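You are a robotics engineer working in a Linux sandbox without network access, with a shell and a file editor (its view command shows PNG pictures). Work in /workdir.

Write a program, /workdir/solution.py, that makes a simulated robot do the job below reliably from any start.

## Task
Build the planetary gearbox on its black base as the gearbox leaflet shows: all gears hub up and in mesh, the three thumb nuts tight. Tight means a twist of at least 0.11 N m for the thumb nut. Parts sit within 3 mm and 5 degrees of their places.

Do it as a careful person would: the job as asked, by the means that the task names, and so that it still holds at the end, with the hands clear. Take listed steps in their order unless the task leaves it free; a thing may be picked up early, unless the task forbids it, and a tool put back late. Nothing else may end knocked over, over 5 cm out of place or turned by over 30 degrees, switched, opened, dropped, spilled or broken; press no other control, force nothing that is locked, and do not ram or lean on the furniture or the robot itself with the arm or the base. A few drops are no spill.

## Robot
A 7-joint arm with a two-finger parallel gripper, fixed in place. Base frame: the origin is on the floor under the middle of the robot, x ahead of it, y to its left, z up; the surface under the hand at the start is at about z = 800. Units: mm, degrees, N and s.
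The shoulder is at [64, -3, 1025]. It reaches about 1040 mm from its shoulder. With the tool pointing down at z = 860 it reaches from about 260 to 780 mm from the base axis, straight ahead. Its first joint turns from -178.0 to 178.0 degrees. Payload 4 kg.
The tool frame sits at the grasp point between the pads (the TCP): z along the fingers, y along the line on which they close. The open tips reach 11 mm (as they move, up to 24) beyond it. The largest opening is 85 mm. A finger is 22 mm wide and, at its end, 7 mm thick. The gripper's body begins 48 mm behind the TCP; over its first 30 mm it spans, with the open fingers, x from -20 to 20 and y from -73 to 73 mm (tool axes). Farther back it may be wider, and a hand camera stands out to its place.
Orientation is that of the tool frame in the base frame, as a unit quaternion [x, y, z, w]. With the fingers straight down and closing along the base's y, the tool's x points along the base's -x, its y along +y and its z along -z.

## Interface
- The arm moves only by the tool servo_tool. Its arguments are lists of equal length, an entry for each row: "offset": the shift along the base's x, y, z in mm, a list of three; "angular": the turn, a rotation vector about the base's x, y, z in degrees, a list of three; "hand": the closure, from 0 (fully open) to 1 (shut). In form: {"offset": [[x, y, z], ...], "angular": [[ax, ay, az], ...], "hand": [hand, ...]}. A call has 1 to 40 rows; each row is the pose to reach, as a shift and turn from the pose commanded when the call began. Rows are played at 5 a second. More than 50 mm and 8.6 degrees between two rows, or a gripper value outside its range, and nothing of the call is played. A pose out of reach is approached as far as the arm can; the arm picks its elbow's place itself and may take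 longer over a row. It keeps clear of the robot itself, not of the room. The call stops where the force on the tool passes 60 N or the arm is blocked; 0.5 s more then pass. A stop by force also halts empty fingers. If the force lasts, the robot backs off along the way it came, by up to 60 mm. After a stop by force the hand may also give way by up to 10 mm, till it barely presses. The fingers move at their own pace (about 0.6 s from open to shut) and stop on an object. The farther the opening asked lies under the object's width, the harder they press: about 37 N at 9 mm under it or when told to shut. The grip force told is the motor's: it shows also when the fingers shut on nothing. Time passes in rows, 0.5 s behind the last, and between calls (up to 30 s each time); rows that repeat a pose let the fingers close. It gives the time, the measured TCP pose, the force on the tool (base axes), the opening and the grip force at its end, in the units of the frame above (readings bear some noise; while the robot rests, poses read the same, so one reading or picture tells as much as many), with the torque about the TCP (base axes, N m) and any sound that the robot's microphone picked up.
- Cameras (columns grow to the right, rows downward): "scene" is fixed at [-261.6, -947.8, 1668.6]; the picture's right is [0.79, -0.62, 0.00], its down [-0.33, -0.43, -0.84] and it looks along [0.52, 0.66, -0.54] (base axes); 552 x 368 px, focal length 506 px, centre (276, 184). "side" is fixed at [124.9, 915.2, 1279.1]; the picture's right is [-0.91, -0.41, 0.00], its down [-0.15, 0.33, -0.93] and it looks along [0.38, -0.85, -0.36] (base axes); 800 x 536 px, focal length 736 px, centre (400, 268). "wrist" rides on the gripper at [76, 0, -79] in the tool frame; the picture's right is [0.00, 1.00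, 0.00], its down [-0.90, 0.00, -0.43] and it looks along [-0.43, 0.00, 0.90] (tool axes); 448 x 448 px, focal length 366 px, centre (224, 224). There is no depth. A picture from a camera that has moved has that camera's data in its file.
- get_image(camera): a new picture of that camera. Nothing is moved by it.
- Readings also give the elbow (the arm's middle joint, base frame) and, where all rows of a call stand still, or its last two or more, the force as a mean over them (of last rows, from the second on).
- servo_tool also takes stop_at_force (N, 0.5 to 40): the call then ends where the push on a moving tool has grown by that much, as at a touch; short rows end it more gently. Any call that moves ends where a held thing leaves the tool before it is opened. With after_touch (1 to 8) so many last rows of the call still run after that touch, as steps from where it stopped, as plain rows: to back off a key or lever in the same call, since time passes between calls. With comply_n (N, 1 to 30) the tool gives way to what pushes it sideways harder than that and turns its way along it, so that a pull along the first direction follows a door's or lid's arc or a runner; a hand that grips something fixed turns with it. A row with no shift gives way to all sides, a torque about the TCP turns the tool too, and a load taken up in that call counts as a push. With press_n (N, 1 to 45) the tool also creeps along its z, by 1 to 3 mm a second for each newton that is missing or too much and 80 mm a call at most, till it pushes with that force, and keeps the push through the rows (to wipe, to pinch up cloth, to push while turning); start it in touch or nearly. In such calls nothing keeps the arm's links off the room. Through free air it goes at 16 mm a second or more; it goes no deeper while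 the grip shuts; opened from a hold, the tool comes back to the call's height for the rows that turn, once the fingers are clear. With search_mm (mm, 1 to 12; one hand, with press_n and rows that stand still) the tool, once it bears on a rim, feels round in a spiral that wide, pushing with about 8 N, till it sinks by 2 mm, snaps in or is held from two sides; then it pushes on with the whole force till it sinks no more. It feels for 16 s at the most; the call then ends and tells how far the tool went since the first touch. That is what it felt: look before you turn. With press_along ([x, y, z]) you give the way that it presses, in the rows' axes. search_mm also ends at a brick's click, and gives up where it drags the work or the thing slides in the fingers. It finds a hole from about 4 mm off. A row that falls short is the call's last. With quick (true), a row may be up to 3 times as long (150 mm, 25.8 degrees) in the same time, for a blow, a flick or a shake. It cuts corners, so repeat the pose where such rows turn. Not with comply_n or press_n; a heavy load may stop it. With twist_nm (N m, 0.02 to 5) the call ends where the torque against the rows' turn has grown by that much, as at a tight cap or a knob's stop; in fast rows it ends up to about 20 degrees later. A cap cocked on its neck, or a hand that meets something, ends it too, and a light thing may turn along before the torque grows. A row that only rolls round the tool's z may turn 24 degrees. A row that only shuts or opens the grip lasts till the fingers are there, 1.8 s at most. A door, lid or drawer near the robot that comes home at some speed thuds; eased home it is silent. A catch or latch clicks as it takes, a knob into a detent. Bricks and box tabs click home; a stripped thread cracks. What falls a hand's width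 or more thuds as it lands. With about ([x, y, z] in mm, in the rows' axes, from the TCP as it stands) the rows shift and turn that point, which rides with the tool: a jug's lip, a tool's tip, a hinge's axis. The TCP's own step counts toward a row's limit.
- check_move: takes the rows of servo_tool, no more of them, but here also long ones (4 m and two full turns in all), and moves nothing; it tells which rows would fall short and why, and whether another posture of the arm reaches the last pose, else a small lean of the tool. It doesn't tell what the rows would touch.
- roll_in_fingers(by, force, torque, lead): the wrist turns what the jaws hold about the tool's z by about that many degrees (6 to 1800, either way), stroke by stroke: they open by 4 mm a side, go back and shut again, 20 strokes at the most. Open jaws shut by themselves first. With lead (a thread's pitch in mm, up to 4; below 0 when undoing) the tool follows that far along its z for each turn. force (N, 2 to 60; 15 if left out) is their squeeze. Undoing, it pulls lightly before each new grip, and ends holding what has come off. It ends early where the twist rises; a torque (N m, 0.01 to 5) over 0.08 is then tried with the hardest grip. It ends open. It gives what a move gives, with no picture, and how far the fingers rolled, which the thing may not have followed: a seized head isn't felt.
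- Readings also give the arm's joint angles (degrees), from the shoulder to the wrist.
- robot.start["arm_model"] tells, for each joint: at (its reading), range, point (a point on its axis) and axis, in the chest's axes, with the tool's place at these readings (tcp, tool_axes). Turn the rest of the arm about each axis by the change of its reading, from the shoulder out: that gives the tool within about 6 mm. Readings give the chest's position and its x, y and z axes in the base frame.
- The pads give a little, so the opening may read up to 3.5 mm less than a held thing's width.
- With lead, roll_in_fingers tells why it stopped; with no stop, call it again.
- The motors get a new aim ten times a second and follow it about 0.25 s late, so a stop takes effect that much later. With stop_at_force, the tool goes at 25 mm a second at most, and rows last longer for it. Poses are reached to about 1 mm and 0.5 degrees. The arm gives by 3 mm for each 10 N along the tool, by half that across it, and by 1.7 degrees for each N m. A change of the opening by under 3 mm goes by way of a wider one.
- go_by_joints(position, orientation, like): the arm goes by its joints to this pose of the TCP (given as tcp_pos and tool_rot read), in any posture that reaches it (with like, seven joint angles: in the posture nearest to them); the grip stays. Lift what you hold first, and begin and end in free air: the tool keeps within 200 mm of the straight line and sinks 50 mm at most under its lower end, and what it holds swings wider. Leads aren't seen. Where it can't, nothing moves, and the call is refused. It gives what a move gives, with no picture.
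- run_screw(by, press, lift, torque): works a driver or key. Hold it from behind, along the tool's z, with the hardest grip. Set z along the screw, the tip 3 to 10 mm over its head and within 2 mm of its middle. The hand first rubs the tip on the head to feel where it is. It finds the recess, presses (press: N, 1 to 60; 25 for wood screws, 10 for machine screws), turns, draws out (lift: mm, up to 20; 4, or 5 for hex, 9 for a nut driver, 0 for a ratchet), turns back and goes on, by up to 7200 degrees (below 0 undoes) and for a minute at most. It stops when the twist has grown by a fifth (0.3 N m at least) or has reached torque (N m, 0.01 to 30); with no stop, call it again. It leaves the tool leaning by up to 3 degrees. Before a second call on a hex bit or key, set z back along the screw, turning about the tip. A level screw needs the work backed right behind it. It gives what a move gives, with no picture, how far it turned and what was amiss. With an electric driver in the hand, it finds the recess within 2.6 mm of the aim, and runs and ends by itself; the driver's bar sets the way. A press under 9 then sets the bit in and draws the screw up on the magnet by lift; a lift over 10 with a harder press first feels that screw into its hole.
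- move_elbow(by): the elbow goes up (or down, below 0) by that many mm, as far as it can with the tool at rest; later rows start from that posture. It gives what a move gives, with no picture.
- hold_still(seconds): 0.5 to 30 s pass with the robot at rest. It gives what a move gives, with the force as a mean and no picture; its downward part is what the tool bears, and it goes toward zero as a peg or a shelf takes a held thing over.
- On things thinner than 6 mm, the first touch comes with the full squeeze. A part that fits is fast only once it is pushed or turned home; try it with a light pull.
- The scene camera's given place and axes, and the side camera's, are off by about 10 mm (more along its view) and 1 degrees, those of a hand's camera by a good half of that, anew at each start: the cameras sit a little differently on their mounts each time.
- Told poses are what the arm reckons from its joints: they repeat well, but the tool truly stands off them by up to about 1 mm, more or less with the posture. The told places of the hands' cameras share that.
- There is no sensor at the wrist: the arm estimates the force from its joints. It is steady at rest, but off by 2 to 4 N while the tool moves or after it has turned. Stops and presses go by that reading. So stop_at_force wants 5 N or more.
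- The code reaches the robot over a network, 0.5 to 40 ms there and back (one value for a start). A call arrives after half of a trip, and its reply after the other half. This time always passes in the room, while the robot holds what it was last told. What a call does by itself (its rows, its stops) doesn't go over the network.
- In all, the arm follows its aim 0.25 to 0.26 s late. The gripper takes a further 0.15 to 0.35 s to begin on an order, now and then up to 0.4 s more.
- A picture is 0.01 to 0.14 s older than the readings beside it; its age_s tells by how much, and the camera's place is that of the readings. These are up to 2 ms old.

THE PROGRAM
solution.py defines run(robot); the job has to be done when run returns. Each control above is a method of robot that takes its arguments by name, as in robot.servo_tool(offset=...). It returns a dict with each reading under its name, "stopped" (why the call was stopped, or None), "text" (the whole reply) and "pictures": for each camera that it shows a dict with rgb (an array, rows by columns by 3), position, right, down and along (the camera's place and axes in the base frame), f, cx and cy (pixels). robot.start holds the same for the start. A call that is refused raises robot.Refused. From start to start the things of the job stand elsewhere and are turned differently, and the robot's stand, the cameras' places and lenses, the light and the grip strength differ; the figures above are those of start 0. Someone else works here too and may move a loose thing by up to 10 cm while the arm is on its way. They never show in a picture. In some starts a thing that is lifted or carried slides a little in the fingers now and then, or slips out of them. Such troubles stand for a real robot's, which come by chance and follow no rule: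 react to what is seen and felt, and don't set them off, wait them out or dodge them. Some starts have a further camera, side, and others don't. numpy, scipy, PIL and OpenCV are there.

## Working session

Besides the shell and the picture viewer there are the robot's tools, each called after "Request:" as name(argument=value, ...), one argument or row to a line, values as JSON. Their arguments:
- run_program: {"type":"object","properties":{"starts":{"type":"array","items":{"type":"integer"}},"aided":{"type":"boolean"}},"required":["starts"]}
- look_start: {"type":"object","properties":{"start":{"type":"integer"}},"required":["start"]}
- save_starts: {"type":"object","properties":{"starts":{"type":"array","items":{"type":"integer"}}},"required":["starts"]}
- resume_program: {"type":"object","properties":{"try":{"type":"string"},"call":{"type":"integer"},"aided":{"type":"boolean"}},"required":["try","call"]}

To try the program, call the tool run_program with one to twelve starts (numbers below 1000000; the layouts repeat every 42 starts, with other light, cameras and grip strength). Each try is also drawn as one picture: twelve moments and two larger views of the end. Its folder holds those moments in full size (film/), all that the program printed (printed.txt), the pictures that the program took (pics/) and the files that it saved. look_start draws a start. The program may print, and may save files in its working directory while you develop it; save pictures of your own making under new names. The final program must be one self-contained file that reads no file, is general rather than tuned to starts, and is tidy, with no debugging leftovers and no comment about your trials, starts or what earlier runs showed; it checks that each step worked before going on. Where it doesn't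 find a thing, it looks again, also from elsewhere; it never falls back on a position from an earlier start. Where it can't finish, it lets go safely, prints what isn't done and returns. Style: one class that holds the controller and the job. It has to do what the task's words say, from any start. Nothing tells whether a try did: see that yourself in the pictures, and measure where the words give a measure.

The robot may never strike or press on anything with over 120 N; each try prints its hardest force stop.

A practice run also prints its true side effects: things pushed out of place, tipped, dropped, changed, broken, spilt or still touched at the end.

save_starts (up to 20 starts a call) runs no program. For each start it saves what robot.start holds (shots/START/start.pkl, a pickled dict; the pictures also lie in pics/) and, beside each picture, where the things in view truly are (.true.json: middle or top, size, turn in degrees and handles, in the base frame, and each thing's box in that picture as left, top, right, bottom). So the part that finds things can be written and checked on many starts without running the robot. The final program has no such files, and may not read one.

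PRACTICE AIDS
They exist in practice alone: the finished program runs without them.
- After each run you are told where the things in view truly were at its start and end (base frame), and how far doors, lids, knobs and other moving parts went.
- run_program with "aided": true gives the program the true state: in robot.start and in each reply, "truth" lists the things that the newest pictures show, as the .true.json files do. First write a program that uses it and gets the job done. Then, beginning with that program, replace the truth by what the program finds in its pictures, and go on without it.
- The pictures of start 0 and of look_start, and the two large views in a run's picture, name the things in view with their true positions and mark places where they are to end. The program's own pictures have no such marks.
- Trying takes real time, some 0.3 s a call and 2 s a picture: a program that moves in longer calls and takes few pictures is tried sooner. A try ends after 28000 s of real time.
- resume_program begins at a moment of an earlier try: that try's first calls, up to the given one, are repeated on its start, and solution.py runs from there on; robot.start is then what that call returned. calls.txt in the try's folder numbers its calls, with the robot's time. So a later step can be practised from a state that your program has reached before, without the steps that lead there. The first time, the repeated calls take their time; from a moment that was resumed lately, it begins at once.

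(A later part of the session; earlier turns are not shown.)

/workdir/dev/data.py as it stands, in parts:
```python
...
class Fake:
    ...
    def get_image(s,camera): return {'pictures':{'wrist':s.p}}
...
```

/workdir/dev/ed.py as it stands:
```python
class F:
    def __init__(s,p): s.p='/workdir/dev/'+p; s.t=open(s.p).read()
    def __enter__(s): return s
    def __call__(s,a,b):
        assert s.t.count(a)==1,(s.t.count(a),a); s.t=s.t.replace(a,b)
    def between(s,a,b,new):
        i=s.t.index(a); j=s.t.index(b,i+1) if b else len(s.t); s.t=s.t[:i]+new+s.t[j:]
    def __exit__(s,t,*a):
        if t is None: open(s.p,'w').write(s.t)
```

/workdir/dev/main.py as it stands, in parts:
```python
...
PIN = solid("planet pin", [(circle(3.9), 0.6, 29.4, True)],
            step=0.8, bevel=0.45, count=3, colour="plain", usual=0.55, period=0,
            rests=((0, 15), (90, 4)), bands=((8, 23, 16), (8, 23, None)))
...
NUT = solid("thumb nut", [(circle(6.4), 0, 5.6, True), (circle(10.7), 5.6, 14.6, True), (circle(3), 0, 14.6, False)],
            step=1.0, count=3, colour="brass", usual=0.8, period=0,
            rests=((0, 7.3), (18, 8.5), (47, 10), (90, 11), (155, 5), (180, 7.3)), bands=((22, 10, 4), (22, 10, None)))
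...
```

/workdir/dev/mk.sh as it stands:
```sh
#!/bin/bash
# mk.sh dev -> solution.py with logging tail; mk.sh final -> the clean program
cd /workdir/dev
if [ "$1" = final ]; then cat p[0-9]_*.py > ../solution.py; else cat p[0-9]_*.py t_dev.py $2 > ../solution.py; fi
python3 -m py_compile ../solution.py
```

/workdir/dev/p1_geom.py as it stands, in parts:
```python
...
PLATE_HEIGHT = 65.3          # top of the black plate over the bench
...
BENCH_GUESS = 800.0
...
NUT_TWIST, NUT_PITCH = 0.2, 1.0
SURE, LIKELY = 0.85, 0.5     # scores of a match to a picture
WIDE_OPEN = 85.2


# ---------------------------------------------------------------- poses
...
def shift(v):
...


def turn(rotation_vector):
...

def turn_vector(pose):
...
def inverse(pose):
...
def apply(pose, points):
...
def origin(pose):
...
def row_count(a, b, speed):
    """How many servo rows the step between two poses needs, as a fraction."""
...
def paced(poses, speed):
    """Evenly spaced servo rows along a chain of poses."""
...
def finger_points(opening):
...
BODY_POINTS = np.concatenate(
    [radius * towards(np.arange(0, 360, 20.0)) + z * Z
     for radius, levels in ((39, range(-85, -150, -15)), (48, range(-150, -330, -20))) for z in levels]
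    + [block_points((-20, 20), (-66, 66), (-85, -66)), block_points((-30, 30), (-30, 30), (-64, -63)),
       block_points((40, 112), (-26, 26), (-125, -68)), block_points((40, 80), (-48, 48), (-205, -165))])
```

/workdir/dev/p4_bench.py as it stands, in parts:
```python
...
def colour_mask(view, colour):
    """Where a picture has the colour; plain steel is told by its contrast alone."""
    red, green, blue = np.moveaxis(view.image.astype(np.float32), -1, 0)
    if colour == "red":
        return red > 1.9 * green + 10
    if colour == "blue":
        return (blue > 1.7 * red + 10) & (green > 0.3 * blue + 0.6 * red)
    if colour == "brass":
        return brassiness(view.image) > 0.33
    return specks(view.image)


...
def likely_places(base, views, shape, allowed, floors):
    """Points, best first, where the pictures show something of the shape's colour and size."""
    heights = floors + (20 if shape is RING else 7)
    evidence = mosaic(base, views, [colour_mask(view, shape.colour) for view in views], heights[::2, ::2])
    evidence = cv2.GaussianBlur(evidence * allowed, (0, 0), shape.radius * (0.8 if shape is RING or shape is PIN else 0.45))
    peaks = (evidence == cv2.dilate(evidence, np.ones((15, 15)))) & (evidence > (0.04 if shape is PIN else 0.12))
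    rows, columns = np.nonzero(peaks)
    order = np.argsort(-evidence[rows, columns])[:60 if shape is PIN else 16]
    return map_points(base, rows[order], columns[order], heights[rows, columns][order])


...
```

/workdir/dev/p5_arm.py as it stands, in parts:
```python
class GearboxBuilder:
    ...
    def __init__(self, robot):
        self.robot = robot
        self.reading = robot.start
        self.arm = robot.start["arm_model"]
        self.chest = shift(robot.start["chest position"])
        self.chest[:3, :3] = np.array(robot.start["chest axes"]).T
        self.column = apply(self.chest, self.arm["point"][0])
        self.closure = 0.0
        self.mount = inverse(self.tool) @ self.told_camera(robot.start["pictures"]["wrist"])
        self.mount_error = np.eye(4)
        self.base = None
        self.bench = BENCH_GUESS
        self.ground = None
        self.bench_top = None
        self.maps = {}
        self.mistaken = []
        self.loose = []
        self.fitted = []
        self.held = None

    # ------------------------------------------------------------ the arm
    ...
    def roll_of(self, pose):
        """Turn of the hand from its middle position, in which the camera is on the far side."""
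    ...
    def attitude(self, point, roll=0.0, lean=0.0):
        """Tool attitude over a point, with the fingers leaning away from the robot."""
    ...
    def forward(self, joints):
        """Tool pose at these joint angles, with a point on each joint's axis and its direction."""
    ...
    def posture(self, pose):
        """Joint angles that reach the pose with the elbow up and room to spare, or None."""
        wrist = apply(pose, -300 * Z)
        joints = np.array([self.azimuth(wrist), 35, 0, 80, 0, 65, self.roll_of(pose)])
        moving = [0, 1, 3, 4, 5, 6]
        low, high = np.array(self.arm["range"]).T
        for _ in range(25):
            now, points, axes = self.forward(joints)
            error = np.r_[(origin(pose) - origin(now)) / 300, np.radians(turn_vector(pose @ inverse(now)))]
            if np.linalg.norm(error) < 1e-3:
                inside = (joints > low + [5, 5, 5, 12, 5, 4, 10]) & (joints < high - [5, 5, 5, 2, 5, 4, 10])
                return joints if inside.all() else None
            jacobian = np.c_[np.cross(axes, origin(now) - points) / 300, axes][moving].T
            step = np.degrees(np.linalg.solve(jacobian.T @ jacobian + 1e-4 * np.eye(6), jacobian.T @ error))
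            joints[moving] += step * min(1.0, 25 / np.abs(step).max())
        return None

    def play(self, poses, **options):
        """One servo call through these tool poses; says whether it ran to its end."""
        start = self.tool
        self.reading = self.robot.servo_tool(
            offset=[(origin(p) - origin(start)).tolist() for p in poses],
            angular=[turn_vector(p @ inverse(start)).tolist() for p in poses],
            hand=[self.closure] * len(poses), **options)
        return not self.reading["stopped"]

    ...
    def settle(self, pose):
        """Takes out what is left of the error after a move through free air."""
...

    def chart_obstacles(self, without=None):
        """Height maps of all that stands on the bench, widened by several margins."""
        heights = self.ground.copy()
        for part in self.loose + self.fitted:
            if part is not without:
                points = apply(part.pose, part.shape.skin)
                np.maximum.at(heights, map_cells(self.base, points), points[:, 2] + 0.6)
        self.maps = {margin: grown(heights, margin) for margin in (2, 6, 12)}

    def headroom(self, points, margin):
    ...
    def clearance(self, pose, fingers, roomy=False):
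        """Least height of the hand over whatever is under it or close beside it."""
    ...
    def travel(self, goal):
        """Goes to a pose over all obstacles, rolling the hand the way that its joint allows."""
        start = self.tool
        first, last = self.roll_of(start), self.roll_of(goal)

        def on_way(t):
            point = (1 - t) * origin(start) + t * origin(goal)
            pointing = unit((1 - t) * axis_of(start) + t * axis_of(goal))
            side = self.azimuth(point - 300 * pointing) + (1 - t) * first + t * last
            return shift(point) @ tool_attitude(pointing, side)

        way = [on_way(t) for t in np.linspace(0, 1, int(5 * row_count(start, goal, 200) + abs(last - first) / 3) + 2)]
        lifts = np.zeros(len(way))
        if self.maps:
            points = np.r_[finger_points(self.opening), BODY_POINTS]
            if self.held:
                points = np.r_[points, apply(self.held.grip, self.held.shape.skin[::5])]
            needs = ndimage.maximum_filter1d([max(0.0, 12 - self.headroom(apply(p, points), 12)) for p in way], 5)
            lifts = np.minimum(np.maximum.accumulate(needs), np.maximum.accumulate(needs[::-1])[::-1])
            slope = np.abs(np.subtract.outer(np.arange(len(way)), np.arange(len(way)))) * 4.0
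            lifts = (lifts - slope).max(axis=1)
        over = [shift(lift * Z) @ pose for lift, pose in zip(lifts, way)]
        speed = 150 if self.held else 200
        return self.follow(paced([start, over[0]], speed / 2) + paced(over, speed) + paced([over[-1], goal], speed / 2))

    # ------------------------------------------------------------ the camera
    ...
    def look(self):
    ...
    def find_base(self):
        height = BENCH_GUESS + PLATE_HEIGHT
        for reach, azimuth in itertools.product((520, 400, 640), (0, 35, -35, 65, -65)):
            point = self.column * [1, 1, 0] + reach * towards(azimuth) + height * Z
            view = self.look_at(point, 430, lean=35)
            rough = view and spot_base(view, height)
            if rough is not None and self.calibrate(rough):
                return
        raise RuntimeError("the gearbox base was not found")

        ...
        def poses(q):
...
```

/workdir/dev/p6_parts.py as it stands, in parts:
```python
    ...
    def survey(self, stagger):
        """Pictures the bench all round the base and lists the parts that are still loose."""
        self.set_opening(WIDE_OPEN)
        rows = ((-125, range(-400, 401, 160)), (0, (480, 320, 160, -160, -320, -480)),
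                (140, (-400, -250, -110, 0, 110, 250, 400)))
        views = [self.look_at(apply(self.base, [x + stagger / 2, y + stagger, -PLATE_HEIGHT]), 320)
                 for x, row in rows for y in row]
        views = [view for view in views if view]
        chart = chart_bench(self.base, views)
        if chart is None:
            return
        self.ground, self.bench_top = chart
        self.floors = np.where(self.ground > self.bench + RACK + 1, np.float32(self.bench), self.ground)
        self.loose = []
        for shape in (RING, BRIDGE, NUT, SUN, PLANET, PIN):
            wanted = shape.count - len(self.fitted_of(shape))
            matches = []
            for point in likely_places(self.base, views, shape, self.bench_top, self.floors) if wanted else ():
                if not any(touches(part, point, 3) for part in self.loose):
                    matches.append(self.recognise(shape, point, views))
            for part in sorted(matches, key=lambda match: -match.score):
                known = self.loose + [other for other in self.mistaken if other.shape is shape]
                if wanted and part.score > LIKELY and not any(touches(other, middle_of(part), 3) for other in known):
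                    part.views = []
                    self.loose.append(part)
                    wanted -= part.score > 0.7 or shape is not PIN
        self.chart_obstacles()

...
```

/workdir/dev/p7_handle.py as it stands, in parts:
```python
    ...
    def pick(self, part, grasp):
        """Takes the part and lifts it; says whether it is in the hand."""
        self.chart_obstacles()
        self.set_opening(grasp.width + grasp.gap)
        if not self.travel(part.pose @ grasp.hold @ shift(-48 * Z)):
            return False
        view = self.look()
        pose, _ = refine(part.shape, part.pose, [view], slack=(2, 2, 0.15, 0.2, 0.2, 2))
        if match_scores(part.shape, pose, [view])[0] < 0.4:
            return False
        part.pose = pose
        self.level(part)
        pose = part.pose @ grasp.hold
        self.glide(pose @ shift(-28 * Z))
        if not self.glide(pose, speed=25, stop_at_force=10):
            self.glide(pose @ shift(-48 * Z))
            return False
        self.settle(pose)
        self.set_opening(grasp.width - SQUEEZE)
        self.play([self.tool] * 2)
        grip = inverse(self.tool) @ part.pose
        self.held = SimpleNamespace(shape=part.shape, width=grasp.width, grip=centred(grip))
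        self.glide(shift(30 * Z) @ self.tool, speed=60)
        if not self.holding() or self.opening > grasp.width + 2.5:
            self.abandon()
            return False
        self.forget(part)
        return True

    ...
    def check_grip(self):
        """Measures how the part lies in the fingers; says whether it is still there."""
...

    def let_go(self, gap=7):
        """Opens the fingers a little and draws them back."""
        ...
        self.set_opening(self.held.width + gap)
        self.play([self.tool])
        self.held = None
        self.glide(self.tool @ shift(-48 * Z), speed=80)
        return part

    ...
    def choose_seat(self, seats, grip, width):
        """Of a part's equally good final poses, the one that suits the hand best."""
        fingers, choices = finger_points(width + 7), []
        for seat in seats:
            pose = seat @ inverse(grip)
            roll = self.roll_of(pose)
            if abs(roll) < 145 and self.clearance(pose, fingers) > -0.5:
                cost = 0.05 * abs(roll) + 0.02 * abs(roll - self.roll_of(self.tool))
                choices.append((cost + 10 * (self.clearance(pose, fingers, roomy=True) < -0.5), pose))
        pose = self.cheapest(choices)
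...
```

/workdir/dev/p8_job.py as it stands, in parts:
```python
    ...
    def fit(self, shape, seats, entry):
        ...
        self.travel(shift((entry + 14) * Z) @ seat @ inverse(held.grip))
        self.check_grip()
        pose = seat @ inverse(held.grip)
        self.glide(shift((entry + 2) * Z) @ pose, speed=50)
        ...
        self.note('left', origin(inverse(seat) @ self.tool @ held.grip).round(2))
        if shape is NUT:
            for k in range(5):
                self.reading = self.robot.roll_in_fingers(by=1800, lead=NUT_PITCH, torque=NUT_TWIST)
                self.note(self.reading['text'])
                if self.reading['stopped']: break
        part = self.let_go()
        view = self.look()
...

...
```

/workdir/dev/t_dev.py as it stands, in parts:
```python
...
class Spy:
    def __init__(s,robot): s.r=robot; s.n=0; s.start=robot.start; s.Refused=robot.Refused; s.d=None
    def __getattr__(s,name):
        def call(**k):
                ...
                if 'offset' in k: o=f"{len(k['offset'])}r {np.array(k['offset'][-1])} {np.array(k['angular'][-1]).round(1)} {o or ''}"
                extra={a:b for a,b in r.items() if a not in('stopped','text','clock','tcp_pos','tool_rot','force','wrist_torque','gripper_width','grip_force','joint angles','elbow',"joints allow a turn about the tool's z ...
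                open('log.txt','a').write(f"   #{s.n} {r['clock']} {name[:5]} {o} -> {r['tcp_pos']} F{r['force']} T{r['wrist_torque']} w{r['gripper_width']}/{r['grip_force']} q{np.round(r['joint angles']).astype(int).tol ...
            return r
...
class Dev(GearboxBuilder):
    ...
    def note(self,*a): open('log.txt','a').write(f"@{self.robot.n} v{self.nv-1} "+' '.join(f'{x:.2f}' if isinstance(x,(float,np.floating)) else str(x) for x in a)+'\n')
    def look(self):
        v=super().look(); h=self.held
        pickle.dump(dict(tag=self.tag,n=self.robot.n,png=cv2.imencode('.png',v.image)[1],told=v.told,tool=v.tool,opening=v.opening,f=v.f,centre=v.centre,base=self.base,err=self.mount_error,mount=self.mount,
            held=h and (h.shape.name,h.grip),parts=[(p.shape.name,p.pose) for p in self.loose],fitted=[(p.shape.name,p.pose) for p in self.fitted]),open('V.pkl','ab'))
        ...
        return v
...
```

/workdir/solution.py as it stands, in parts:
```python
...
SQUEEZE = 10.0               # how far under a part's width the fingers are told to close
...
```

```bash
cd /workdir/dev; export OMP_NUM_THREADS=1 OPENBLAS_NUM_THREADS=1; python3 - <<'EOF'
from ed import F
with F('p4_bench.py') as f:
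    f('[:60 if shape is PIN else 16]','[:45 if shape is PIN else 16]')
with F('p5_arm.py') as f:
    f('''        self.closure = 0.0
''','''        self.closure = 0.0
        self.aim, self.aim_known = self.tool, False
''')
    f('''        self.bench_top = None
''','''        self.bench_top = None
        self.floors = None
''')
    f('''                inside = (joints > low + [5, 5, 5, 12, 5, 4, 10]) & (joints < high - [5, 5, 5, 2, 5, 4, 10])
                return joints if inside.all() else None''','''                inside = (joints > low + [5, 5, 5, 12, 5, 4, 10]) & (joints < high - [5, 5, 5, 2, 5, 4, 10])
                return joints if inside.all() and joints[5] > 15 else None''')
    f.between('    def play(','    def chart_obstacles','''    def command(self, control, aim=None, **arguments):
        """Calls a control and keeps track of the commanded pose; says whether it ran to its end."""
        self.reading = control(**arguments)
        done = not self.reading["stopped"] and "out of reach" not in self.reading["text"]
        if done and aim is not None:
            self.aim = aim
        else:
            self.aim, self.aim_known = self.tool, False
        return done

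    def play(self, poses, **options):
        """One servo call through these tool poses; says whether it ran to its end."""
        start, known = self.aim, self.aim_known
        done = self.command(self.robot.servo_tool, None if "press_n" in options else poses[-1],
                            offset=[(origin(p) - origin(start)).tolist() for p in poses],
                            angular=[turn_vector(p @ inverse(start)).tolist() for p in poses],
                            hand=[self.closure] * len(poses), **options)
        if "on the row's line" in self.reading["text"]:
            self.aim = min(paced([start] + poses, 1), key=lambda pose: row_count(pose, self.tool, 50))
            self.aim_known = known
        return done

    def follow(self, rows, **options):
        """Plays any number of rows and comes to rest; says whether they ran to their end."""
        rows = list(rows) + [rows[-1]]
        while rows:
            back = inverse(self.aim)
            count = next((k for k, row in enumerate(rows)
                          if k == 40 or np.linalg.norm(turn_vector(row @ back)) > 165), len(rows))
            if not self.play(rows[:count], **options):
                return False
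            rows = rows[count:]
        return True

    def glide(self, pose, speed=150.0, **options):
        return self.follow(paced([self.aim, pose], speed), **options)

    def go_by_joints(self, pose):
        self.aim_known = self.command(self.robot.go_by_joints, pose, position=origin(pose).tolist(),
                                      orientation=Rotation.from_matrix(pose[:3, :3]).as_quat().tolist(),
                                      like=self.posture(pose).tolist())

    def restore_posture(self):
        """Brings the elbow back up, as it drifts sideways while the hand rolls."""
        joints = self.posture(self.aim)
        if joints is None:
            return
        pose = self.aim
        if np.linalg.norm(self.forward(joints)[1][3] - self.reading["elbow"]) > 45:
            self.command(self.robot.move_elbow, by=400)
        if not self.aim_known or np.abs(joints - self.reading["joint angles"]).max() > 25:
            self.go_by_joints(pose)

    def set_opening(self, opening):
        closure = float(np.clip(1 - opening / WIDE_OPEN, 0, 1))
        if closure != self.closure:
            self.closure = closure
            self.play([self.aim] * 3)

''')
    f('for margin in (2, 6, 12)}','for margin in (1, 2, 4, 6, 12)}')
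    f('''        start = self.tool
        first, last''','''        start = self.aim
        first, last''')
    f('''        return self.follow(paced([start, over[0]], speed / 2) + paced(over, speed) + paced([over[-1], goal], speed / 2))
''','''        if not self.follow(paced([start, over[0]], speed / 2) + paced(over, speed) + paced([over[-1], goal], speed / 2)):
            return False
        self.restore_posture()
        return True
''')
    f('''        height = BENCH_GUESS + PLATE_HEIGHT
''','''        height = BENCH_GUESS + PLATE_HEIGHT
        self.go_by_joints(shift(LOOKOUT) @ self.attitude(LOOKOUT))
''')
with F('p1_geom.py') as f:
    f('WIDE_OPEN = 85.2\n','WIDE_OPEN = 85.2\nLOOKOUT = np.array([420.0, 0.0, 1140.0])     # a place for the hand, well above everything\n')
with F('p6_parts.py') as f:
    f('wanted -= part.score > 0.7 or shape is not PIN','wanted -= part.score > SURE or shape is not PIN')
with F('p7_handle.py') as f:
    f('''        self.settle(pose)
        self.set_opening(grasp.width - SQUEEZE)
        self.play([self.tool] * 2)
''','''        self.set_opening(0)
''')
    f('self.glide(shift(30 * Z) @ self.tool, speed=60)','self.check_grip()\n        self.glide(shift(30 * Z) @ self.aim, speed=60)')
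    f('''        self.play([self.tool])
        self.held = None
        self.glide(self.tool @''','''        self.held = None
        self.glide(self.aim @''')
    f('def let_go(self, gap=7)','def let_go(self, gap=4)')
    f('finger_points(width + 7), []','finger_points(width + 4), []')
    f('''            if abs(roll) < 145 and self.clearance(pose, fingers) > -0.5:
                cost = 0.05 * abs(roll) + 0.02 * abs(roll - self.roll_of(self.tool))
                choices.append((cost + 10 * (self.clearance(pose, fingers, roomy=True) < -0.5), pose))''','''            if abs(roll) < 145 and self.headroom(apply(pose, BODY_POINTS), 6) > 4:
                crowding = sum(self.headroom(apply(pose, fingers), margin) < -1.5 for margin in (1, 2, 4, 6))
                choices.append((15 * crowding + 0.05 * abs(roll) + 0.02 * abs(roll - self.roll_of(self.aim)), pose))''')
with F('p8_job.py') as f:
    f.between('        self.settle(','        if shape is NUT:','''        self.glide(shift(-4 * Z) @ pose, speed=8, stop_at_force=9)
        left = origin(inverse(seat) @ self.tool @ held.grip)
        self.note('left', left.round(2))
        if left[2] > 2 and shape is not NUT:
            if left[2] > 14 or shape is PIN:
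                self.play([self.aim] * 5, press_n=8, search_mm=3)
                self.note('SEARCH', origin(inverse(seat) @ self.tool @ held.grip))
            if origin(inverse(seat) @ self.tool @ held.grip)[2] > 2:
                self.play([self.aim @ turn(Z * 8 * np.sin(k / 24 * 4 * np.pi)) for k in range(1, 25)], press_n=4)
                self.note('WIGGLE', origin(inverse(seat) @ self.tool @ held.grip))
''')
    f('''            for k in range(5):
                self.reading = self.robot.roll_in_fingers(by=1800, lead=NUT_PITCH, torque=NUT_TWIST)
                self.note(self.reading['text'])
                if self.reading['stopped']: break
''','''            self.play([self.aim @ turn(Z * 8 * k) for k in range(1, 13)], press_n=4)
            for k in range(3):
                self.command(self.robot.roll_in_fingers, by=1800, lead=NUT_PITCH, torque=NUT_TWIST)
                self.look()
                if self.reading['stopped']: break
''')
with F('t_dev.py') as f:
    f("extra={a:b for a,b in r.items() if a not in(","extra={a:b for a,b in r.items() if not a.startswith('stopped') and a not in('mean force',")
    f("{r['stopped'] or ''}","{(r['stopped'] or '').replace('the force on the tool changed by as much as was asked; the commanded pose now lies on the row','TOUCH').replace(chr(39)+'s line, as far along as the tool got','')}")
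    f("            return r\n        return call","            if r.get('truth'): s.truth=r['truth']\n            return r\n        return call")
    f("s.d=None","s.d=None; s.truth=[]")
    f("pickle.dump(dict(tag=self.tag,","pickle.dump(dict(truth=self.robot.truth,tag=self.tag,")
EOF
./mk.sh dev
```

```text
(no output)
```

Request:
run_program(
  starts=[0,8,9,12],
  aided=true,
)

```text
start 0: the program ran to its end; ended at 1120 s after 389 calls; force stops 0; side effects: none; picture: runs/010_start0/film.png
truly, at the start (base frame, mm): planet pin middle [613.0, 271.0, 815.0], turned 111.0 degrees; planet gear middle [348.0, 185.0, 810.0], turned 53.0 degrees; planet pin middle [608.0, 155.0, 815.0], turned -41.0 degrees; planet gear middle [604.0, 431.0, 810.0], turned 43.0 degrees; planet pin middle [638.0, -11.0, 815.0], turned -40.0 degrees; planet gear middle [609.0, 213.0, 810.0], turned -77.0 degrees; sun gear middle [366.0, 83.0, 810.0], turned 170.0 degrees; ring gear middle [369.0, -16.0, 834.0], turned -81.0 degrees; bearing bridge middle [405.0, -379.0, 815.0], turned 73.0 degrees; thumb nut middle [613.0, -202.0, 807.0], turned 119.0 degrees; thumb nut middle [562.0, -37.0, 807.0], turned 79.0 degrees; thumb nut middle [579.0, -165.0, 811.0], turned -86.0 degrees; gear board middle [452.0, 260.0, 809.0], turned -88.0 degrees; gearbox base middle [520.0, 55.0, 860.0], turned -90.0 degrees
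truly, at the end (base frame, mm): planet pin middle [525.0, 34.0, 871.0], turned 82.0 degrees; planet gear middle [525.0, 75.0, 876.0], turned 74.0 degrees; planet pin middle [489.0, 55.0, 871.0], turned -95.0 degrees; planet gear middle [489.0, 55.0, 876.0], turned -18.0 degrees; planet pin middle [525.0, 76.0, 871.0], turned 11.0 degrees; planet gear middle [525.0, 34.0, 876.0], turned 164.0 degrees; sun gear middle [513.0, 55.0, 876.0], turned 150.0 degrees; ring gear middle [514.0, 55.0, 900.0], turned -71.0 degrees; bearing bridge middle [507.0, 43.0, 916.0], turned 150.0 degrees; thumb nut middle [568.0, 55.0, 920.0], turned 113.0 degrees; thumb nut middle [486.0, 103.0, 920.0], turned 159.0 degrees; thumb nut middle [486.0, 7.0, 920.0], turned -63.0 degrees; gearbox base middle [520.0, 55.0, 860.0], turned -90.0 degrees; ring board middle [470.0, -227.0, 804.0], turned -90.0 degrees; gear board middle [452.0, 260.0, 809.0], turned -88.0 degrees; parts bin middle [832.0, -61.0, 838.0], turned -92.0 degrees
truly, parts that move: vise release button slides from 0 (shut) to 6 (open) mm: -0 at the start, -0 to -0 on the way, -0 at the end
fitted 12 real 1917 cpu 38 MB 252

start 8: the program ran to its end; ended at 1179 s after 432 calls; force stops 0; side effects: none; picture: runs/010_start8/film.png
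truly, at the start (base frame, mm): planet pin middle [568.0, 273.0, 823.0], turned -99.0 degrees; planet gear middle [485.0, 145.0, 810.0], turned -115.0 degrees; planet pin middle [703.0, -65.0, 815.0], turned 33.0 degrees; planet gear middle [485.0, -31.0, 810.0], turned 93.0 degrees; planet pin middle [624.0, 403.0, 815.0], turned -127.0 degrees; planet gear middle [680.0, 157.0, 810.0], turned 137.0 degrees; sun gear middle [458.0, 295.0, 810.0], turned -141.0 degrees; ring gear middle [435.0, -126.0, 838.0], turned 112.0 degrees; bearing bridge middle [551.0, -304.0, 817.0], turned 162.0 degrees; thumb nut middle [509.0, 31.0, 807.0], turned 104.0 degrees; thumb nut middle [577.0, -116.0, 815.0], turned 142.0 degrees; thumb nut middle [684.0, -291.0, 807.0], turned 4.0 degrees; gearbox base middle [620.0, 55.0, 860.0], turned -90.0 degrees; gear board middle [590.0, 275.0, 809.0], turned -90.0 degrees; ring board middle [555.0, -203.0, 804.0], turned -91.0 degrees
truly, at the end (base frame, mm): planet pin middle [625.0, 35.0, 871.0], turned -172.0 degrees; planet gear middle [625.0, 76.0, 876.0], turned -74.0 degrees; planet pin middle [625.0, 76.0, 871.0], turned 92.0 degrees; planet gear middle [590.0, 55.0, 876.0], turned 106.0 degrees; planet pin middle [590.0, 55.0, 871.0], turned -168.0 degrees; planet gear middle [625.0, 35.0, 876.0], turned 19.0 degrees; sun gear middle [613.0, 55.0, 876.0], turned -92.0 degrees; ring gear middle [614.0, 55.0, 900.0], turned 120.0 degrees; bearing bridge middle [607.0, 43.0, 916.0], turned 150.0 degrees; thumb nut middle [586.0, 8.0, 920.0], turned -141.0 degrees; thumb nut middle [586.0, 103.0, 920.0], turned 135.0 degrees; thumb nut middle [668.0, 55.0, 920.0], turned 11.0 degrees; gearbox base middle [620.0, 55.0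, 860.0], turned -90.0 degrees; ring board middle [555.0, -203.0, 804.0], turned -91.0 degrees; gear board middle [590.0, 275.0, 809.0], turned -90.0 degrees; parts bin middle [932.0, -61.0, 838.0], turned -92.0 degrees
truly, parts that move: vise release button slides from 0 (shut) to 6 (open) mm: -0 at the start, -0 to -0 on the way, -0 at the end
fitted 12 real 1955 cpu 53 MB 284

start 9: the program ran to its end; ended at 1183 s after 429 calls; force stops 0; side effects: none; picture: runs/010_start9/film.png
truly, at the start (base frame, mm): planet pin middle [335.0, 72.0, 815.0], turned -145.0 degrees; planet gear middle [440.0, 523.0, 810.0], turned -11.0 degrees; planet pin middle [606.0, 391.0, 815.0], turned 120.0 degrees; planet gear middle [356.0, 224.0, 810.0], turned -115.0 degrees; planet pin middle [581.0, 16.0, 815.0], turned -5.0 degrees; planet gear middle [361.0, 170.0, 810.0], turned -57.0 degrees; sun gear middle [422.0, 361.0, 810.0], turned 21.0 degrees; ring gear middle [357.0, -49.0, 839.0], turned 163.0 degrees; bearing bridge middle [406.0, -256.0, 817.0], turned 144.0 degrees; thumb nut middle [633.0, 122.0, 807.0], turned -64.0 degrees; thumb nut middle [544.0, -220.0, 815.0], turned 142.0 degrees; thumb nut middle [347.0, -134.0, 807.0], turned -175.0 degrees; ring board middle [480.0, -135.0, 804.0], turned -90.0 degrees; gearbox base middle [520.0, 105.0, 860.0], turned -90.0 degrees
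truly, at the end (base frame, mm): planet pin middle [489.0, 105.0, 871.0], turned -157.0 degrees; planet gear middle [489.0, 105.0, 876.0], turned -76.0 degrees; planet pin middle [525.0, 125.0, 871.0], turned 132.0 degrees; planet gear middle [525.0, 125.0, 876.0], turned -104.0 degrees; planet pin middle [525.0, 84.0, 871.0], turned 11.0 degrees; planet gear middle [525.0, 84.0, 876.0], turned -166.0 degrees; sun gear middle [513.0, 104.0, 876.0], turned -1.0 degrees; ring gear middle [513.0, 104.0, 900.0], turned 180.0 degrees; bearing bridge middle [506.0, 92.0, 916.0], turned 150.0 degrees; thumb nut middle [485.0, 57.0, 920.0], turned 121.0 degrees; thumb nut middle [486.0, 153.0, 920.0], turned 163.0 degrees; thumb nut middle [568.0, 104.0, 920.0], turned -161.0 degrees; gearbox base middle [520.0, 105.0, 860.0], turned -90.0 degrees; ring board middle [480.0, -135.0, 804.0], turned -90.0 degrees; gear board middle [498.0, 312.0, 809.0], turned -87.0 degrees; parts bin middle [832.0, -11.0, 838.0], turned -92.0 degrees
truly, parts that move: vise release button slides from 0 (shut) to 6 (open) mm: -0 at the start, -0 to -0 on the way, -0 at the end
fitted 12 real 1917 cpu 47 MB 284

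start 12: the program ran to its end; ended at 1098 s after 365 calls; force stops 0; side effects: none; picture: runs/010_start12/film.png
truly, at the start (base frame, mm): planet pin middle [507.0, 273.0, 815.0], turned 88.0 degrees; planet gear middle [527.0, 345.0, 810.0], turned 1.0 degrees; planet pin middle [434.0, 281.0, 815.0], turned -92.0 degrees; planet gear middle [508.0, 149.0, 810.0], turned -135.0 degrees; planet pin middle [686.0, -107.0, 815.0], turned -71.0 degrees; planet gear middle [610.0, 244.0, 818.0], turned -37.0 degrees; sun gear middle [729.0, -50.0, 810.0], turned -42.0 degrees; ring gear middle [495.0, -150.0, 842.0], turned 111.0 degrees; bearing bridge middle [498.0, -291.0, 817.0], turned -86.0 degrees; thumb nut middle [620.0, -325.0, 815.0], turned 56.0 degrees; thumb nut middle [514.0, -51.0, 807.0], turned 126.0 degrees; thumb nut middle [616.0, -227.0, 815.0], turned -56.0 degrees; gearbox base middle [620.0, 5.0, 860.0], turned -90.0 degrees; gear board middle [639.0, 244.0, 809.0], turned -91.0 degrees; ring board middle [572.0, -233.0, 804.0], turned -92.0 degrees
truly, at the end (base frame, mm): planet pin middle [625.0, 26.0, 871.0], turned 108.0 degrees; planet gear middle [625.0, -15.0, 876.0], turned -106.0 degrees; planet pin middle [625.0, -15.0, 871.0], turned 175.0 degrees; planet gear middle [589.0, 5.0, 876.0], turned -166.0 degrees; planet pin middle [589.0, 5.0, 871.0], turned -40.0 degrees; planet gear middle [625.0, 26.0, 876.0], turned -16.0 degrees; sun gear middle [613.0, 5.0, 876.0], turned -59.0 degrees; ring gear middle [613.0, 5.0, 900.0], turned 130.0 degrees; bearing bridge middle [627.0, 5.0, 916.0], turned -90.0 degrees; thumb nut middle [586.0, 53.0, 920.0], turned 57.0 degrees; thumb nut middle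 [585.0, -42.0, 920.0], turned -117.0 degrees; thumb nut middle [668.0, 5.0, 920.0], turned -56.0 degrees; gearbox base middle [620.0, 5.0, 860.0], turned -90.0 degrees; ring board middle [572.0, -233.0, 804.0], turned -92.0 degrees; gear board middle [639.0, 244.0, 809.0], turned -91.0 degrees; gearbox leaflet middle [877.0, 190.0, 933.0], turned -89.0 degrees
truly, parts that move: vise handle turns from 0 (shut) to 360 (open) degrees: 0 at the start, 0 to 0 on the way, 0 at the end; vise release button slides from 0 (shut) to 6 (open) mm: -0 at the start, -0 to -0 on the way, -0 at the end
fitted 12 real 1879 cpu 37 MB 249
```

```bash
cd /workdir/runs; for s in 0 8 9 12; do echo == $s; grep '^@' 010_start$s/log.txt | grep 'left\|seen\|SEARCH\|WIGGLE\|False\|PLAN\|SURVEY' | sed 's/^@[0-9]* v[0-9]* //; s/  */ /g' | tr '\n' '|' | cut -c1-2200; echo; done; grep -B3 -A3 'roll_' 010_start12/log.txt | head -16 | cut -c1-700
```

```text
== 0
SURVEY |left [-0.19 -0.05 0.05]|seen [-0. 0.02 -0.98] 0.57 0.88|left [-0.43 0.32 0. ]|seen [ 0.01 -0.01 -1.6 ] -0.11 1.18|left [-0.43 0.52 0.1 ]|seen [ 0.02 -0.01 -0.79] 0.76 1.21|left [-0.07 0.13 -0.06]|seen [-0.01 0.03 0.1 ] 0.38 1.56|left [ 0.38 -0.19 -0.57]|seen [ 0.04 -0.1 -0.67] 1.43 1.52|left [-0.23 0.51 0.31]|seen [ 0.09 -0.07 -0.38] -1.84 1.42|left [ 0.51 0.84 -0.2 ]|seen [-0.05 0.07 -0.36] -3.15 1.16|left [ 0.22 -0.4 0.97]|seen [-0.19 -0.25 0.58] 0.08 1.10|left [ 0.2 -0.56 0.85]|seen [-0.06 -0.04 -0.5 ] 0.23 0.84|left [0.03 0.47 6.11]|seen [ 0.02 0.02 -1.49] -28.34 0.99|left [ 0.05 -0.31 6.53]|seen [ 0. -0. -0.47] -143.76 0.99|PLAN_MOVE [ 495.83 -180.19 830.96] tilt 120.0 spin 54.9 part [ 506.44 -165.07 810.29] tilt 0.0 spin 60.0|left [0.21 0.23 6.88]|seen [ 0.02 0.01 -0.71] -44.69 1.02|

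== 8
SURVEY |left [ 0.04 -0.35 0.01]|seen [ 0. 0.03 -1.07] 0.57 1.00|left [-0.08 0.42 -0.26]|seen [-0.01 0.02 -0.11] 0.51 1.27|INSPECT False planet pin [618.75 214.19 832.99] tilt 0.80 score 0.63 0|INSPECT False planet pin [639.66 169.13 805.31] tilt 90.37 score 0.60 0|INSPECT False planet pin [617.22 349.87 812.65] tilt 90.60 score 0.52 0|left [ 0.25 -0.2 0.3 ]|seen [-0.01 0.01 0.27] 0.49 1.25|left [-0.3 0.21 0.01]|seen [ 0.02 -0.03 -0.24] -1.52 1.54|left [ 0.02 -0.14 0.14]|seen [ 0.03 -0. -0.67] 0.14 1.40|left [-0.25 0.27 0.47]|seen [-0. 0.03 1.27] 0.27 1.46|left [ 0.2 -0.1 0.25]|seen [-0.01 -0.05 0.47] 0.58 1.17|left [-0.24 -1.64 0.55]|seen [-0.07 -0.12 -0.48] 0.00 0.99|PICK False bearing bridge [ 554.12 -290.82 816. ] pitch 0.00 roll -6.04 gap 11 w 45.20 0.20|INSPECT False bearing bridge [ 554.12 -290.82 816. ] tilt 0.00 score 1.05 2|SURVEY |left [0.48 0.04 0.62]|seen [0.05 0.04 0.02] 0.26 0.86|left [-0. 0.63 5.44]|seen [ 0.01 0.01 -1.31] -16.24 1.01|left [-0.05 0.48 4.84]|seen [ 0.03 0.03 -0.3 ] -42.56 0.94|left [ 0.34 -1.09 6.23]|seen [ 0.01 -0.04 -0.33] -27.80 0.96|

== 9
SURVEY |left [0.2 0.47 0.22]|seen [-0.01 0.02 -0.81] 0.11 1.26|left [ 0.69 0.07 -0.12]|seen [-0. 0. -0.93] -0.73 1.41|left [-0.2 -0.13 -0.85]|seen [-0. -0.01 -1.04] 0.73 1.38|left [ 0.5 0.43 -0.25]|seen [ 0.01 -0.02 -0.48] 0.03 1.49|left [-0.21 0.12 -0.48]|seen [ 0.01 0. -0.91] 0.89 1.41|left [-0.55 0.33 -0.64]|seen [-0.06 0.11 0.44] 0.30 1.46|left [-0.09 -0.19 -0.14]|seen [ 0.05 -0.09 -0.16] -1.84 0.85|left [ 0. -0.26 0.13]|seen [-0.2 -0.06 0.87] 0.31 1.10|left [-0.28 -0.36 0.07]|seen [ 0.01 -0.04 -0.37] 0.24 0.98|left [0.65 0.23 5.54]|seen [ 0.04 0.02 -1.92] -33.68 1.00|left [ 0.11 -0.37 5.64]|seen [ 0.01 -0.03 -0.32] -146.63 0.93|PICK False thumb nut [633.07 122.07 805.23] pitch 0.00 roll 130.42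 gap 11 w 33.30 0.00|INSPECT False thumb nut [633.07 122.07 805.23] tilt 0.00 score 0.98 2|SURVEY |left [-0.13 0.1 5.68]|seen [-0.01 0.05 -0.45] -140.29 0.80|

== 12
SURVEY |left [ 0.71 -0.2 0.28]|seen [-0.01 0.02 -0.83] -0.68 0.80|left [ 0.17 -0.11 0.15]|seen [-0.01 0. 0.02] 0.14 1.09|left [ 0.83 -0.51 0.35]|seen [-0.01 -0.01 -0.35] -1.22 1.14|left [ 0.19 -0. -0.04]|seen [ 0.02 0.05 -0.41] 1.10 1.26|left [ 0.57 -0.07 0.09]|seen [ 0.02 0.01 -0.8 ] 0.81 1.33|left [-0.08 0.42 0.11]|seen [-0.04 0.05 0.34] 1.81 1.16|left [ 0.19 0. -0.16]|seen [ 0.01 -0.07 0.34] -0.79 1.02|left [-0.54 -0.37 -0.03]|seen [-0.07 -0.04 -1.44] -0.11 0.97|left [ 0.06 -0.21 0.39]|seen [0.02 0. 0.1 ] 0.59 0.89|left [-0.35 0.03 6.26]|seen [ 0. -0.02 -1.41] 19.81 1.00|left [ 0.08 -0.54 6.15]|seen [ 0.02 0.02 -0.58] -24.28 0.96|left [ 0.46 -0.18 5.7 ]|seen [0. 0. 0.31] -41.71 0.96|

   #292 464.0 servo 11r [  0.   0. -15.] [-0. -0.  0.] {'stop_at_force': 9} -> [668.3, 5.0, 946.8] F[0.9, 0.6, 0.1] T[-0.24, 0.16, -0.05] w22.1/20.7 q[-8, 47, -19, 56, 14, 79, -14] stopped in row 9: TOUCH 
@292 v88 left [-0.35  0.03  6.26]
   #293 467.0 servo 12r [0. 0. 0.] [ -0.1   0.  -96. ] {'press_n': 4} -> [667.9, 4.7, 946.5] F[0.6, -3.4, 3.3] T[0.17, 0.43, -0.15] w22.1/20.7 q[2, 45, 4, 56, -3, 78, -100]  
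   #294 538.3 roll_ {'by': 1800, 'lead': 1.0, 'torque': 0.2} -> [668.1, 4.9, 944.4] F[-1.4, -3.3, -1.7] T[0.41, -0.58, 0.25] w33.9/0.1 q[14, 47, 33, 58, -24, 80, -158]  {'fingers rolled': 970.0, 'strokes': 6}
   #296 609.1 roll_ {'by': 1800, 'lead': 1.0, 'torque': 0.2} -> [668.2, 4.7, 941.8] F[-0.5, -1.7, -0.6] T[0.4, -0.34, 0.13] w33.9/0.1 q[16, 47, 36, 60, -26, 79, -156]  {'fingers rolled': 900.0, 'strokes': 6}
   #298 645.7 roll_ {'by': 1800, 'lead': 1.0, 'torque': 0.2} -> [668.2, 4.9, 941.2] F[-0.7, -0.6, -0.5] T[0.06, -0.11, -0.09] w33.6/0.0 q[-2, 45, -5, 58, 3, 76, 12] the twist at the wrist rose to the torque asked for {'fingers rolled': 219.0, 'strokes': 4}
   #300 647.3 servo 3r [0. 0. 0.] [ 0. -0. -0.]  -> [668.2, 4.9, 941.2] F[-0.7, -1.3, -0.1] T[0.12, -0.08, -0.07] w25.6/0.1 q[-2, 45, -5, 58, 3, 76, 12]  
   #301 648.8 servo 5r [-0.84 -0.21 47.99] [ 0. -0. -0.]  -> [667.1, 5.0, 989.2] F[0.7, 0.0, -2.0] T[-0.34, 0.15, 0.01] w25.6/0.1 q[-2, 44, -5, 52, 3, 83, 13]  
@302 v92 seen [ 0.   -0.02 -1.41] 19.81 1.00
--
   #320 675.8 servo 11r [  0.   0. -15.] [ 0. -0. -0.] {'stop_at_force': 9} -> [587.0, 52.7, 947.3] F[0.0, 0.8, 0.0] T[-0.08, 0.11, 0.06] w21.6/20.8 q[4, 34, -2, 77, 1, 68, -2] stopped in row 8: TOUCH 
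@320 v97 left [ 0.08 -0.54  6.15]
   #321 678.9 servo 12r [0. 0. 0.] [ -0.3  -0.1 -96. ] {'press_n': 4} -> [585.8, 51.8, 947.0] F[-1.9, -3.7, 2.1] T[0.13, 0.07, 0.25] w21.6/20.7 q[18, 35, 22, 78, -13, 69, -87]  
   #322 738.6 roll_ {'by': 1800, 'lead': 1.0, 'torque': 0.2} -> [585.9, 52.5, 944.6] F[0.9, -0.8, -1.9] T[0.0, -0.09, 0.4] w32.8/0.1 q[31, 39, 46, 79, -29, 73, -175]  {'fingers rolled': 820.0, 'strokes': 6}
   #324 810.4 roll_ {'by': 1800, 'lead': 1.0, 'torque': 0.2} -> [586.2, 52.6, 942.2] F[-0.4, -1.3, -1.1] T[0.1, -0.27, 0.64] w32.8/0.1 q[32, 40, 48, 79, -30, 74, -175]  {'fingers rolled': 900.0, 'strokes': 6}
   #326 866.9 roll_ {'by': 1800, 'lead': 1.0, 'torque': 0.2} -> [585.5, 52.9, 941.9] F[1.8, 0.9, -0.6] T[-0.35, 0.26, 0.29] w32.8/0.1 q[8, 34, 5, 78, -3, 68, -23] the twist at the wrist rose to the torque asked for {'fingers rolled': 361.0, 'strokes': 6}
```

View /workdir/runs/010_start0/film.png

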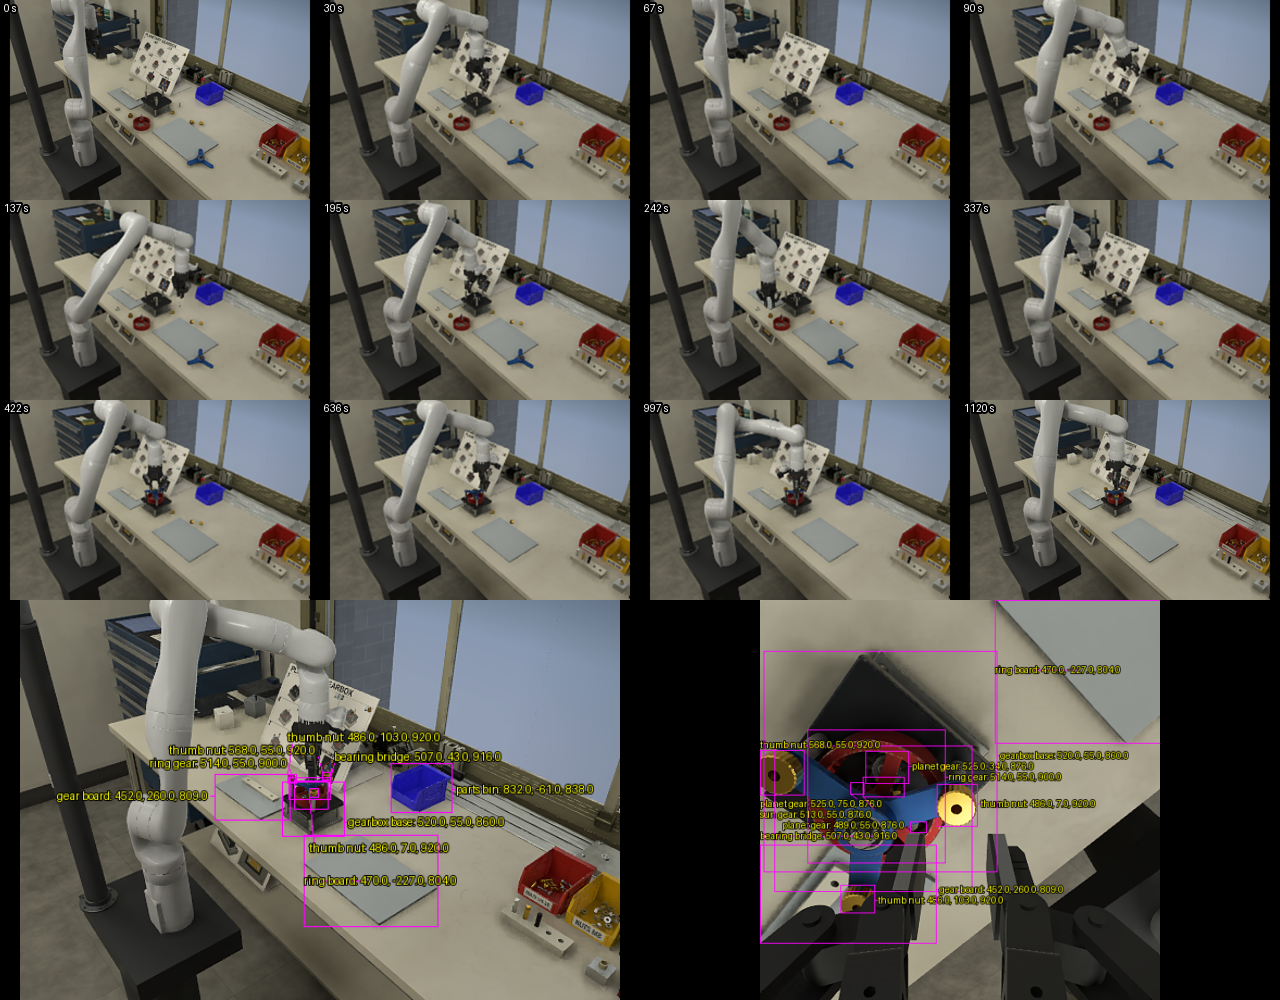

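```bash
cd /workdir/runs; for s in 0 8 9; do grep 'roll_' 010_start$s/log.txt | sed 's/.*-> \[[^,]*,[^,]*, \([0-9.]*\)\].*\] \(.*\)/\1 \2/; s/the twist at the wrist rose to the torque asked for/TW/; s/.fingers rolled.: //; s/.strokes.: //' | tr '\n' '|'; echo; done; sed -n 294,299p 010_start12/calls.txt | cut -c1-120; cd ../dev; cat > t_exp.py <<'EOF'

def _run(self):
    R=self.robot
    def nut():
        R.get_image(camera='wrist'); t=min([t for t in R.truth if t['name']=='thumb nut'],key=lambda t:np.linalg.norm(np.array(t['centre'])-origin(self.tool))); return {k:v for k,v in t.items() if k not in('box','name','size')}
    self.note(nut())
    for tq in (0.03,0.06,0.11,0.15,0.2,0.2,0.25,0.3,0.4,0.6):
        self.command(R.roll_in_fingers,by=450,lead=1.0,torque=tq); r=self.reading
        self.note(tq,r['stopped'],r.get('fingers rolled'),r.get('strokes'),r.get('sound'),nut())
Dev.run=_run
EOF
./mk.sh dev t_exp.py
```

```text
944.8  {820.0, 6}|944.0  {900.0, 6}|942.8 TW {361.0, 5}|944.8  {850.0, 6}|943.2  {900.0, 6}|942.0 TW {312.0, 4}|945.6  {840.0, 6}|943.7  {900.0, 6}|942.7 TW {361.0, 5}|
943.4  {810.0, 6}|940.2  {900.0, 6}|937.9 TW {361.0, 5}|943.7  {820.0, 6}|941.9  {900.0, 6}|941.9 TW {373.0, 5}|944.5  {810.0, 6}|942.6  {900.0, 6}|940.7 TW {373.0, 5}|
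942.8  {820.0, 6}|942.0  {900.0, 6}|941.3 TW {373.0, 5}|943.4  {840.0, 6}|942.9  {900.0, 6}|942.1 TW {322.0, 4}|944.4  {840.0, 6}|942.2  {900.0, 6}|941.7 TW {321.0, 4}|
294 538.3 s roll_in_fingers
295 538.3 s get_image
296 609.1 s roll_in_fingers
297 609.1 s get_image
298 645.7 s roll_in_fingers
299 645.7 s get_image
```

Request:
resume_program(
  try="010_start12",
  call=297,
  aided=true,
)

```text
start 12: the program ran to its end; ended at 896 s after 21 calls; force stops 0; side effects: none; picture: runs/011_start12/film.png
truly, at the start (base frame, mm): planet pin middle [507.0, 273.0, 815.0], turned 88.0 degrees; planet gear middle [527.0, 345.0, 810.0], turned 1.0 degrees; planet pin middle [434.0, 281.0, 815.0], turned -92.0 degrees; planet gear middle [508.0, 149.0, 810.0], turned -135.0 degrees; planet pin middle [686.0, -107.0, 815.0], turned -71.0 degrees; planet gear middle [610.0, 244.0, 818.0], turned -37.0 degrees; sun gear middle [729.0, -50.0, 810.0], turned -42.0 degrees; ring gear middle [495.0, -150.0, 842.0], turned 111.0 degrees; bearing bridge middle [498.0, -291.0, 817.0], turned -86.0 degrees; thumb nut middle [620.0, -325.0, 815.0], turned 56.0 degrees; thumb nut middle [514.0, -51.0, 807.0], turned 126.0 degrees; thumb nut middle [616.0, -227.0, 815.0], turned -56.0 degrees; gearbox base middle [620.0, 5.0, 860.0], turned -90.0 degrees; gear board middle [639.0, 244.0, 809.0], turned -91.0 degrees; ring board middle [572.0, -233.0, 804.0], turned -92.0 degrees
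truly, at the end (base frame, mm): planet pin middle [626.0, 26.0, 871.0], turned 108.0 degrees; planet gear middle [626.0, -16.0, 876.0], turned -106.0 degrees; planet pin middle [626.0, -16.0, 871.0], turned 175.0 degrees; planet gear middle [590.0, 5.0, 876.0], turned -166.0 degrees; planet pin middle [590.0, 5.0, 871.0], turned -40.0 degrees; planet gear middle [626.0, 26.0, 876.0], turned -16.0 degrees; sun gear middle [614.0, 5.0, 876.0], turned -59.0 degrees; ring gear middle [614.0, 5.0, 900.0], turned 130.0 degrees; bearing bridge middle [628.0, 5.0, 916.0], turned -89.0 degrees; thumb nut middle [620.0, -325.0, 815.0], turned 56.0 degrees; thumb nut middle [514.0, -51.0, 807.0], turned 126.0 degrees; thumb nut middle [669.0, 5.0, 920.0], turned -66.0 degrees; gearbox base middle [621.0, 5.0, 860.0], turned -90.0 degrees; gear board middle [639.0, 244.0, 809.0], turned -91.0 degrees; gearbox leaflet middle [877.0, 190.0, 933.0], turned -89.0 degrees; ring board middle [572.0, -233.0, 804.0], turned -92.0 degrees
truly, parts that move: vise handle turns from 0 (shut) to 360 (open) degrees: 0 at the start, 0 to 0 on the way, 0 at the end; vise release button slides from 0 (shut) to 6 (open) mm: -0 at the start, -0 to -0 on the way, -0 at the end
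fitted 0 real 820 cpu 1 MB 130
```

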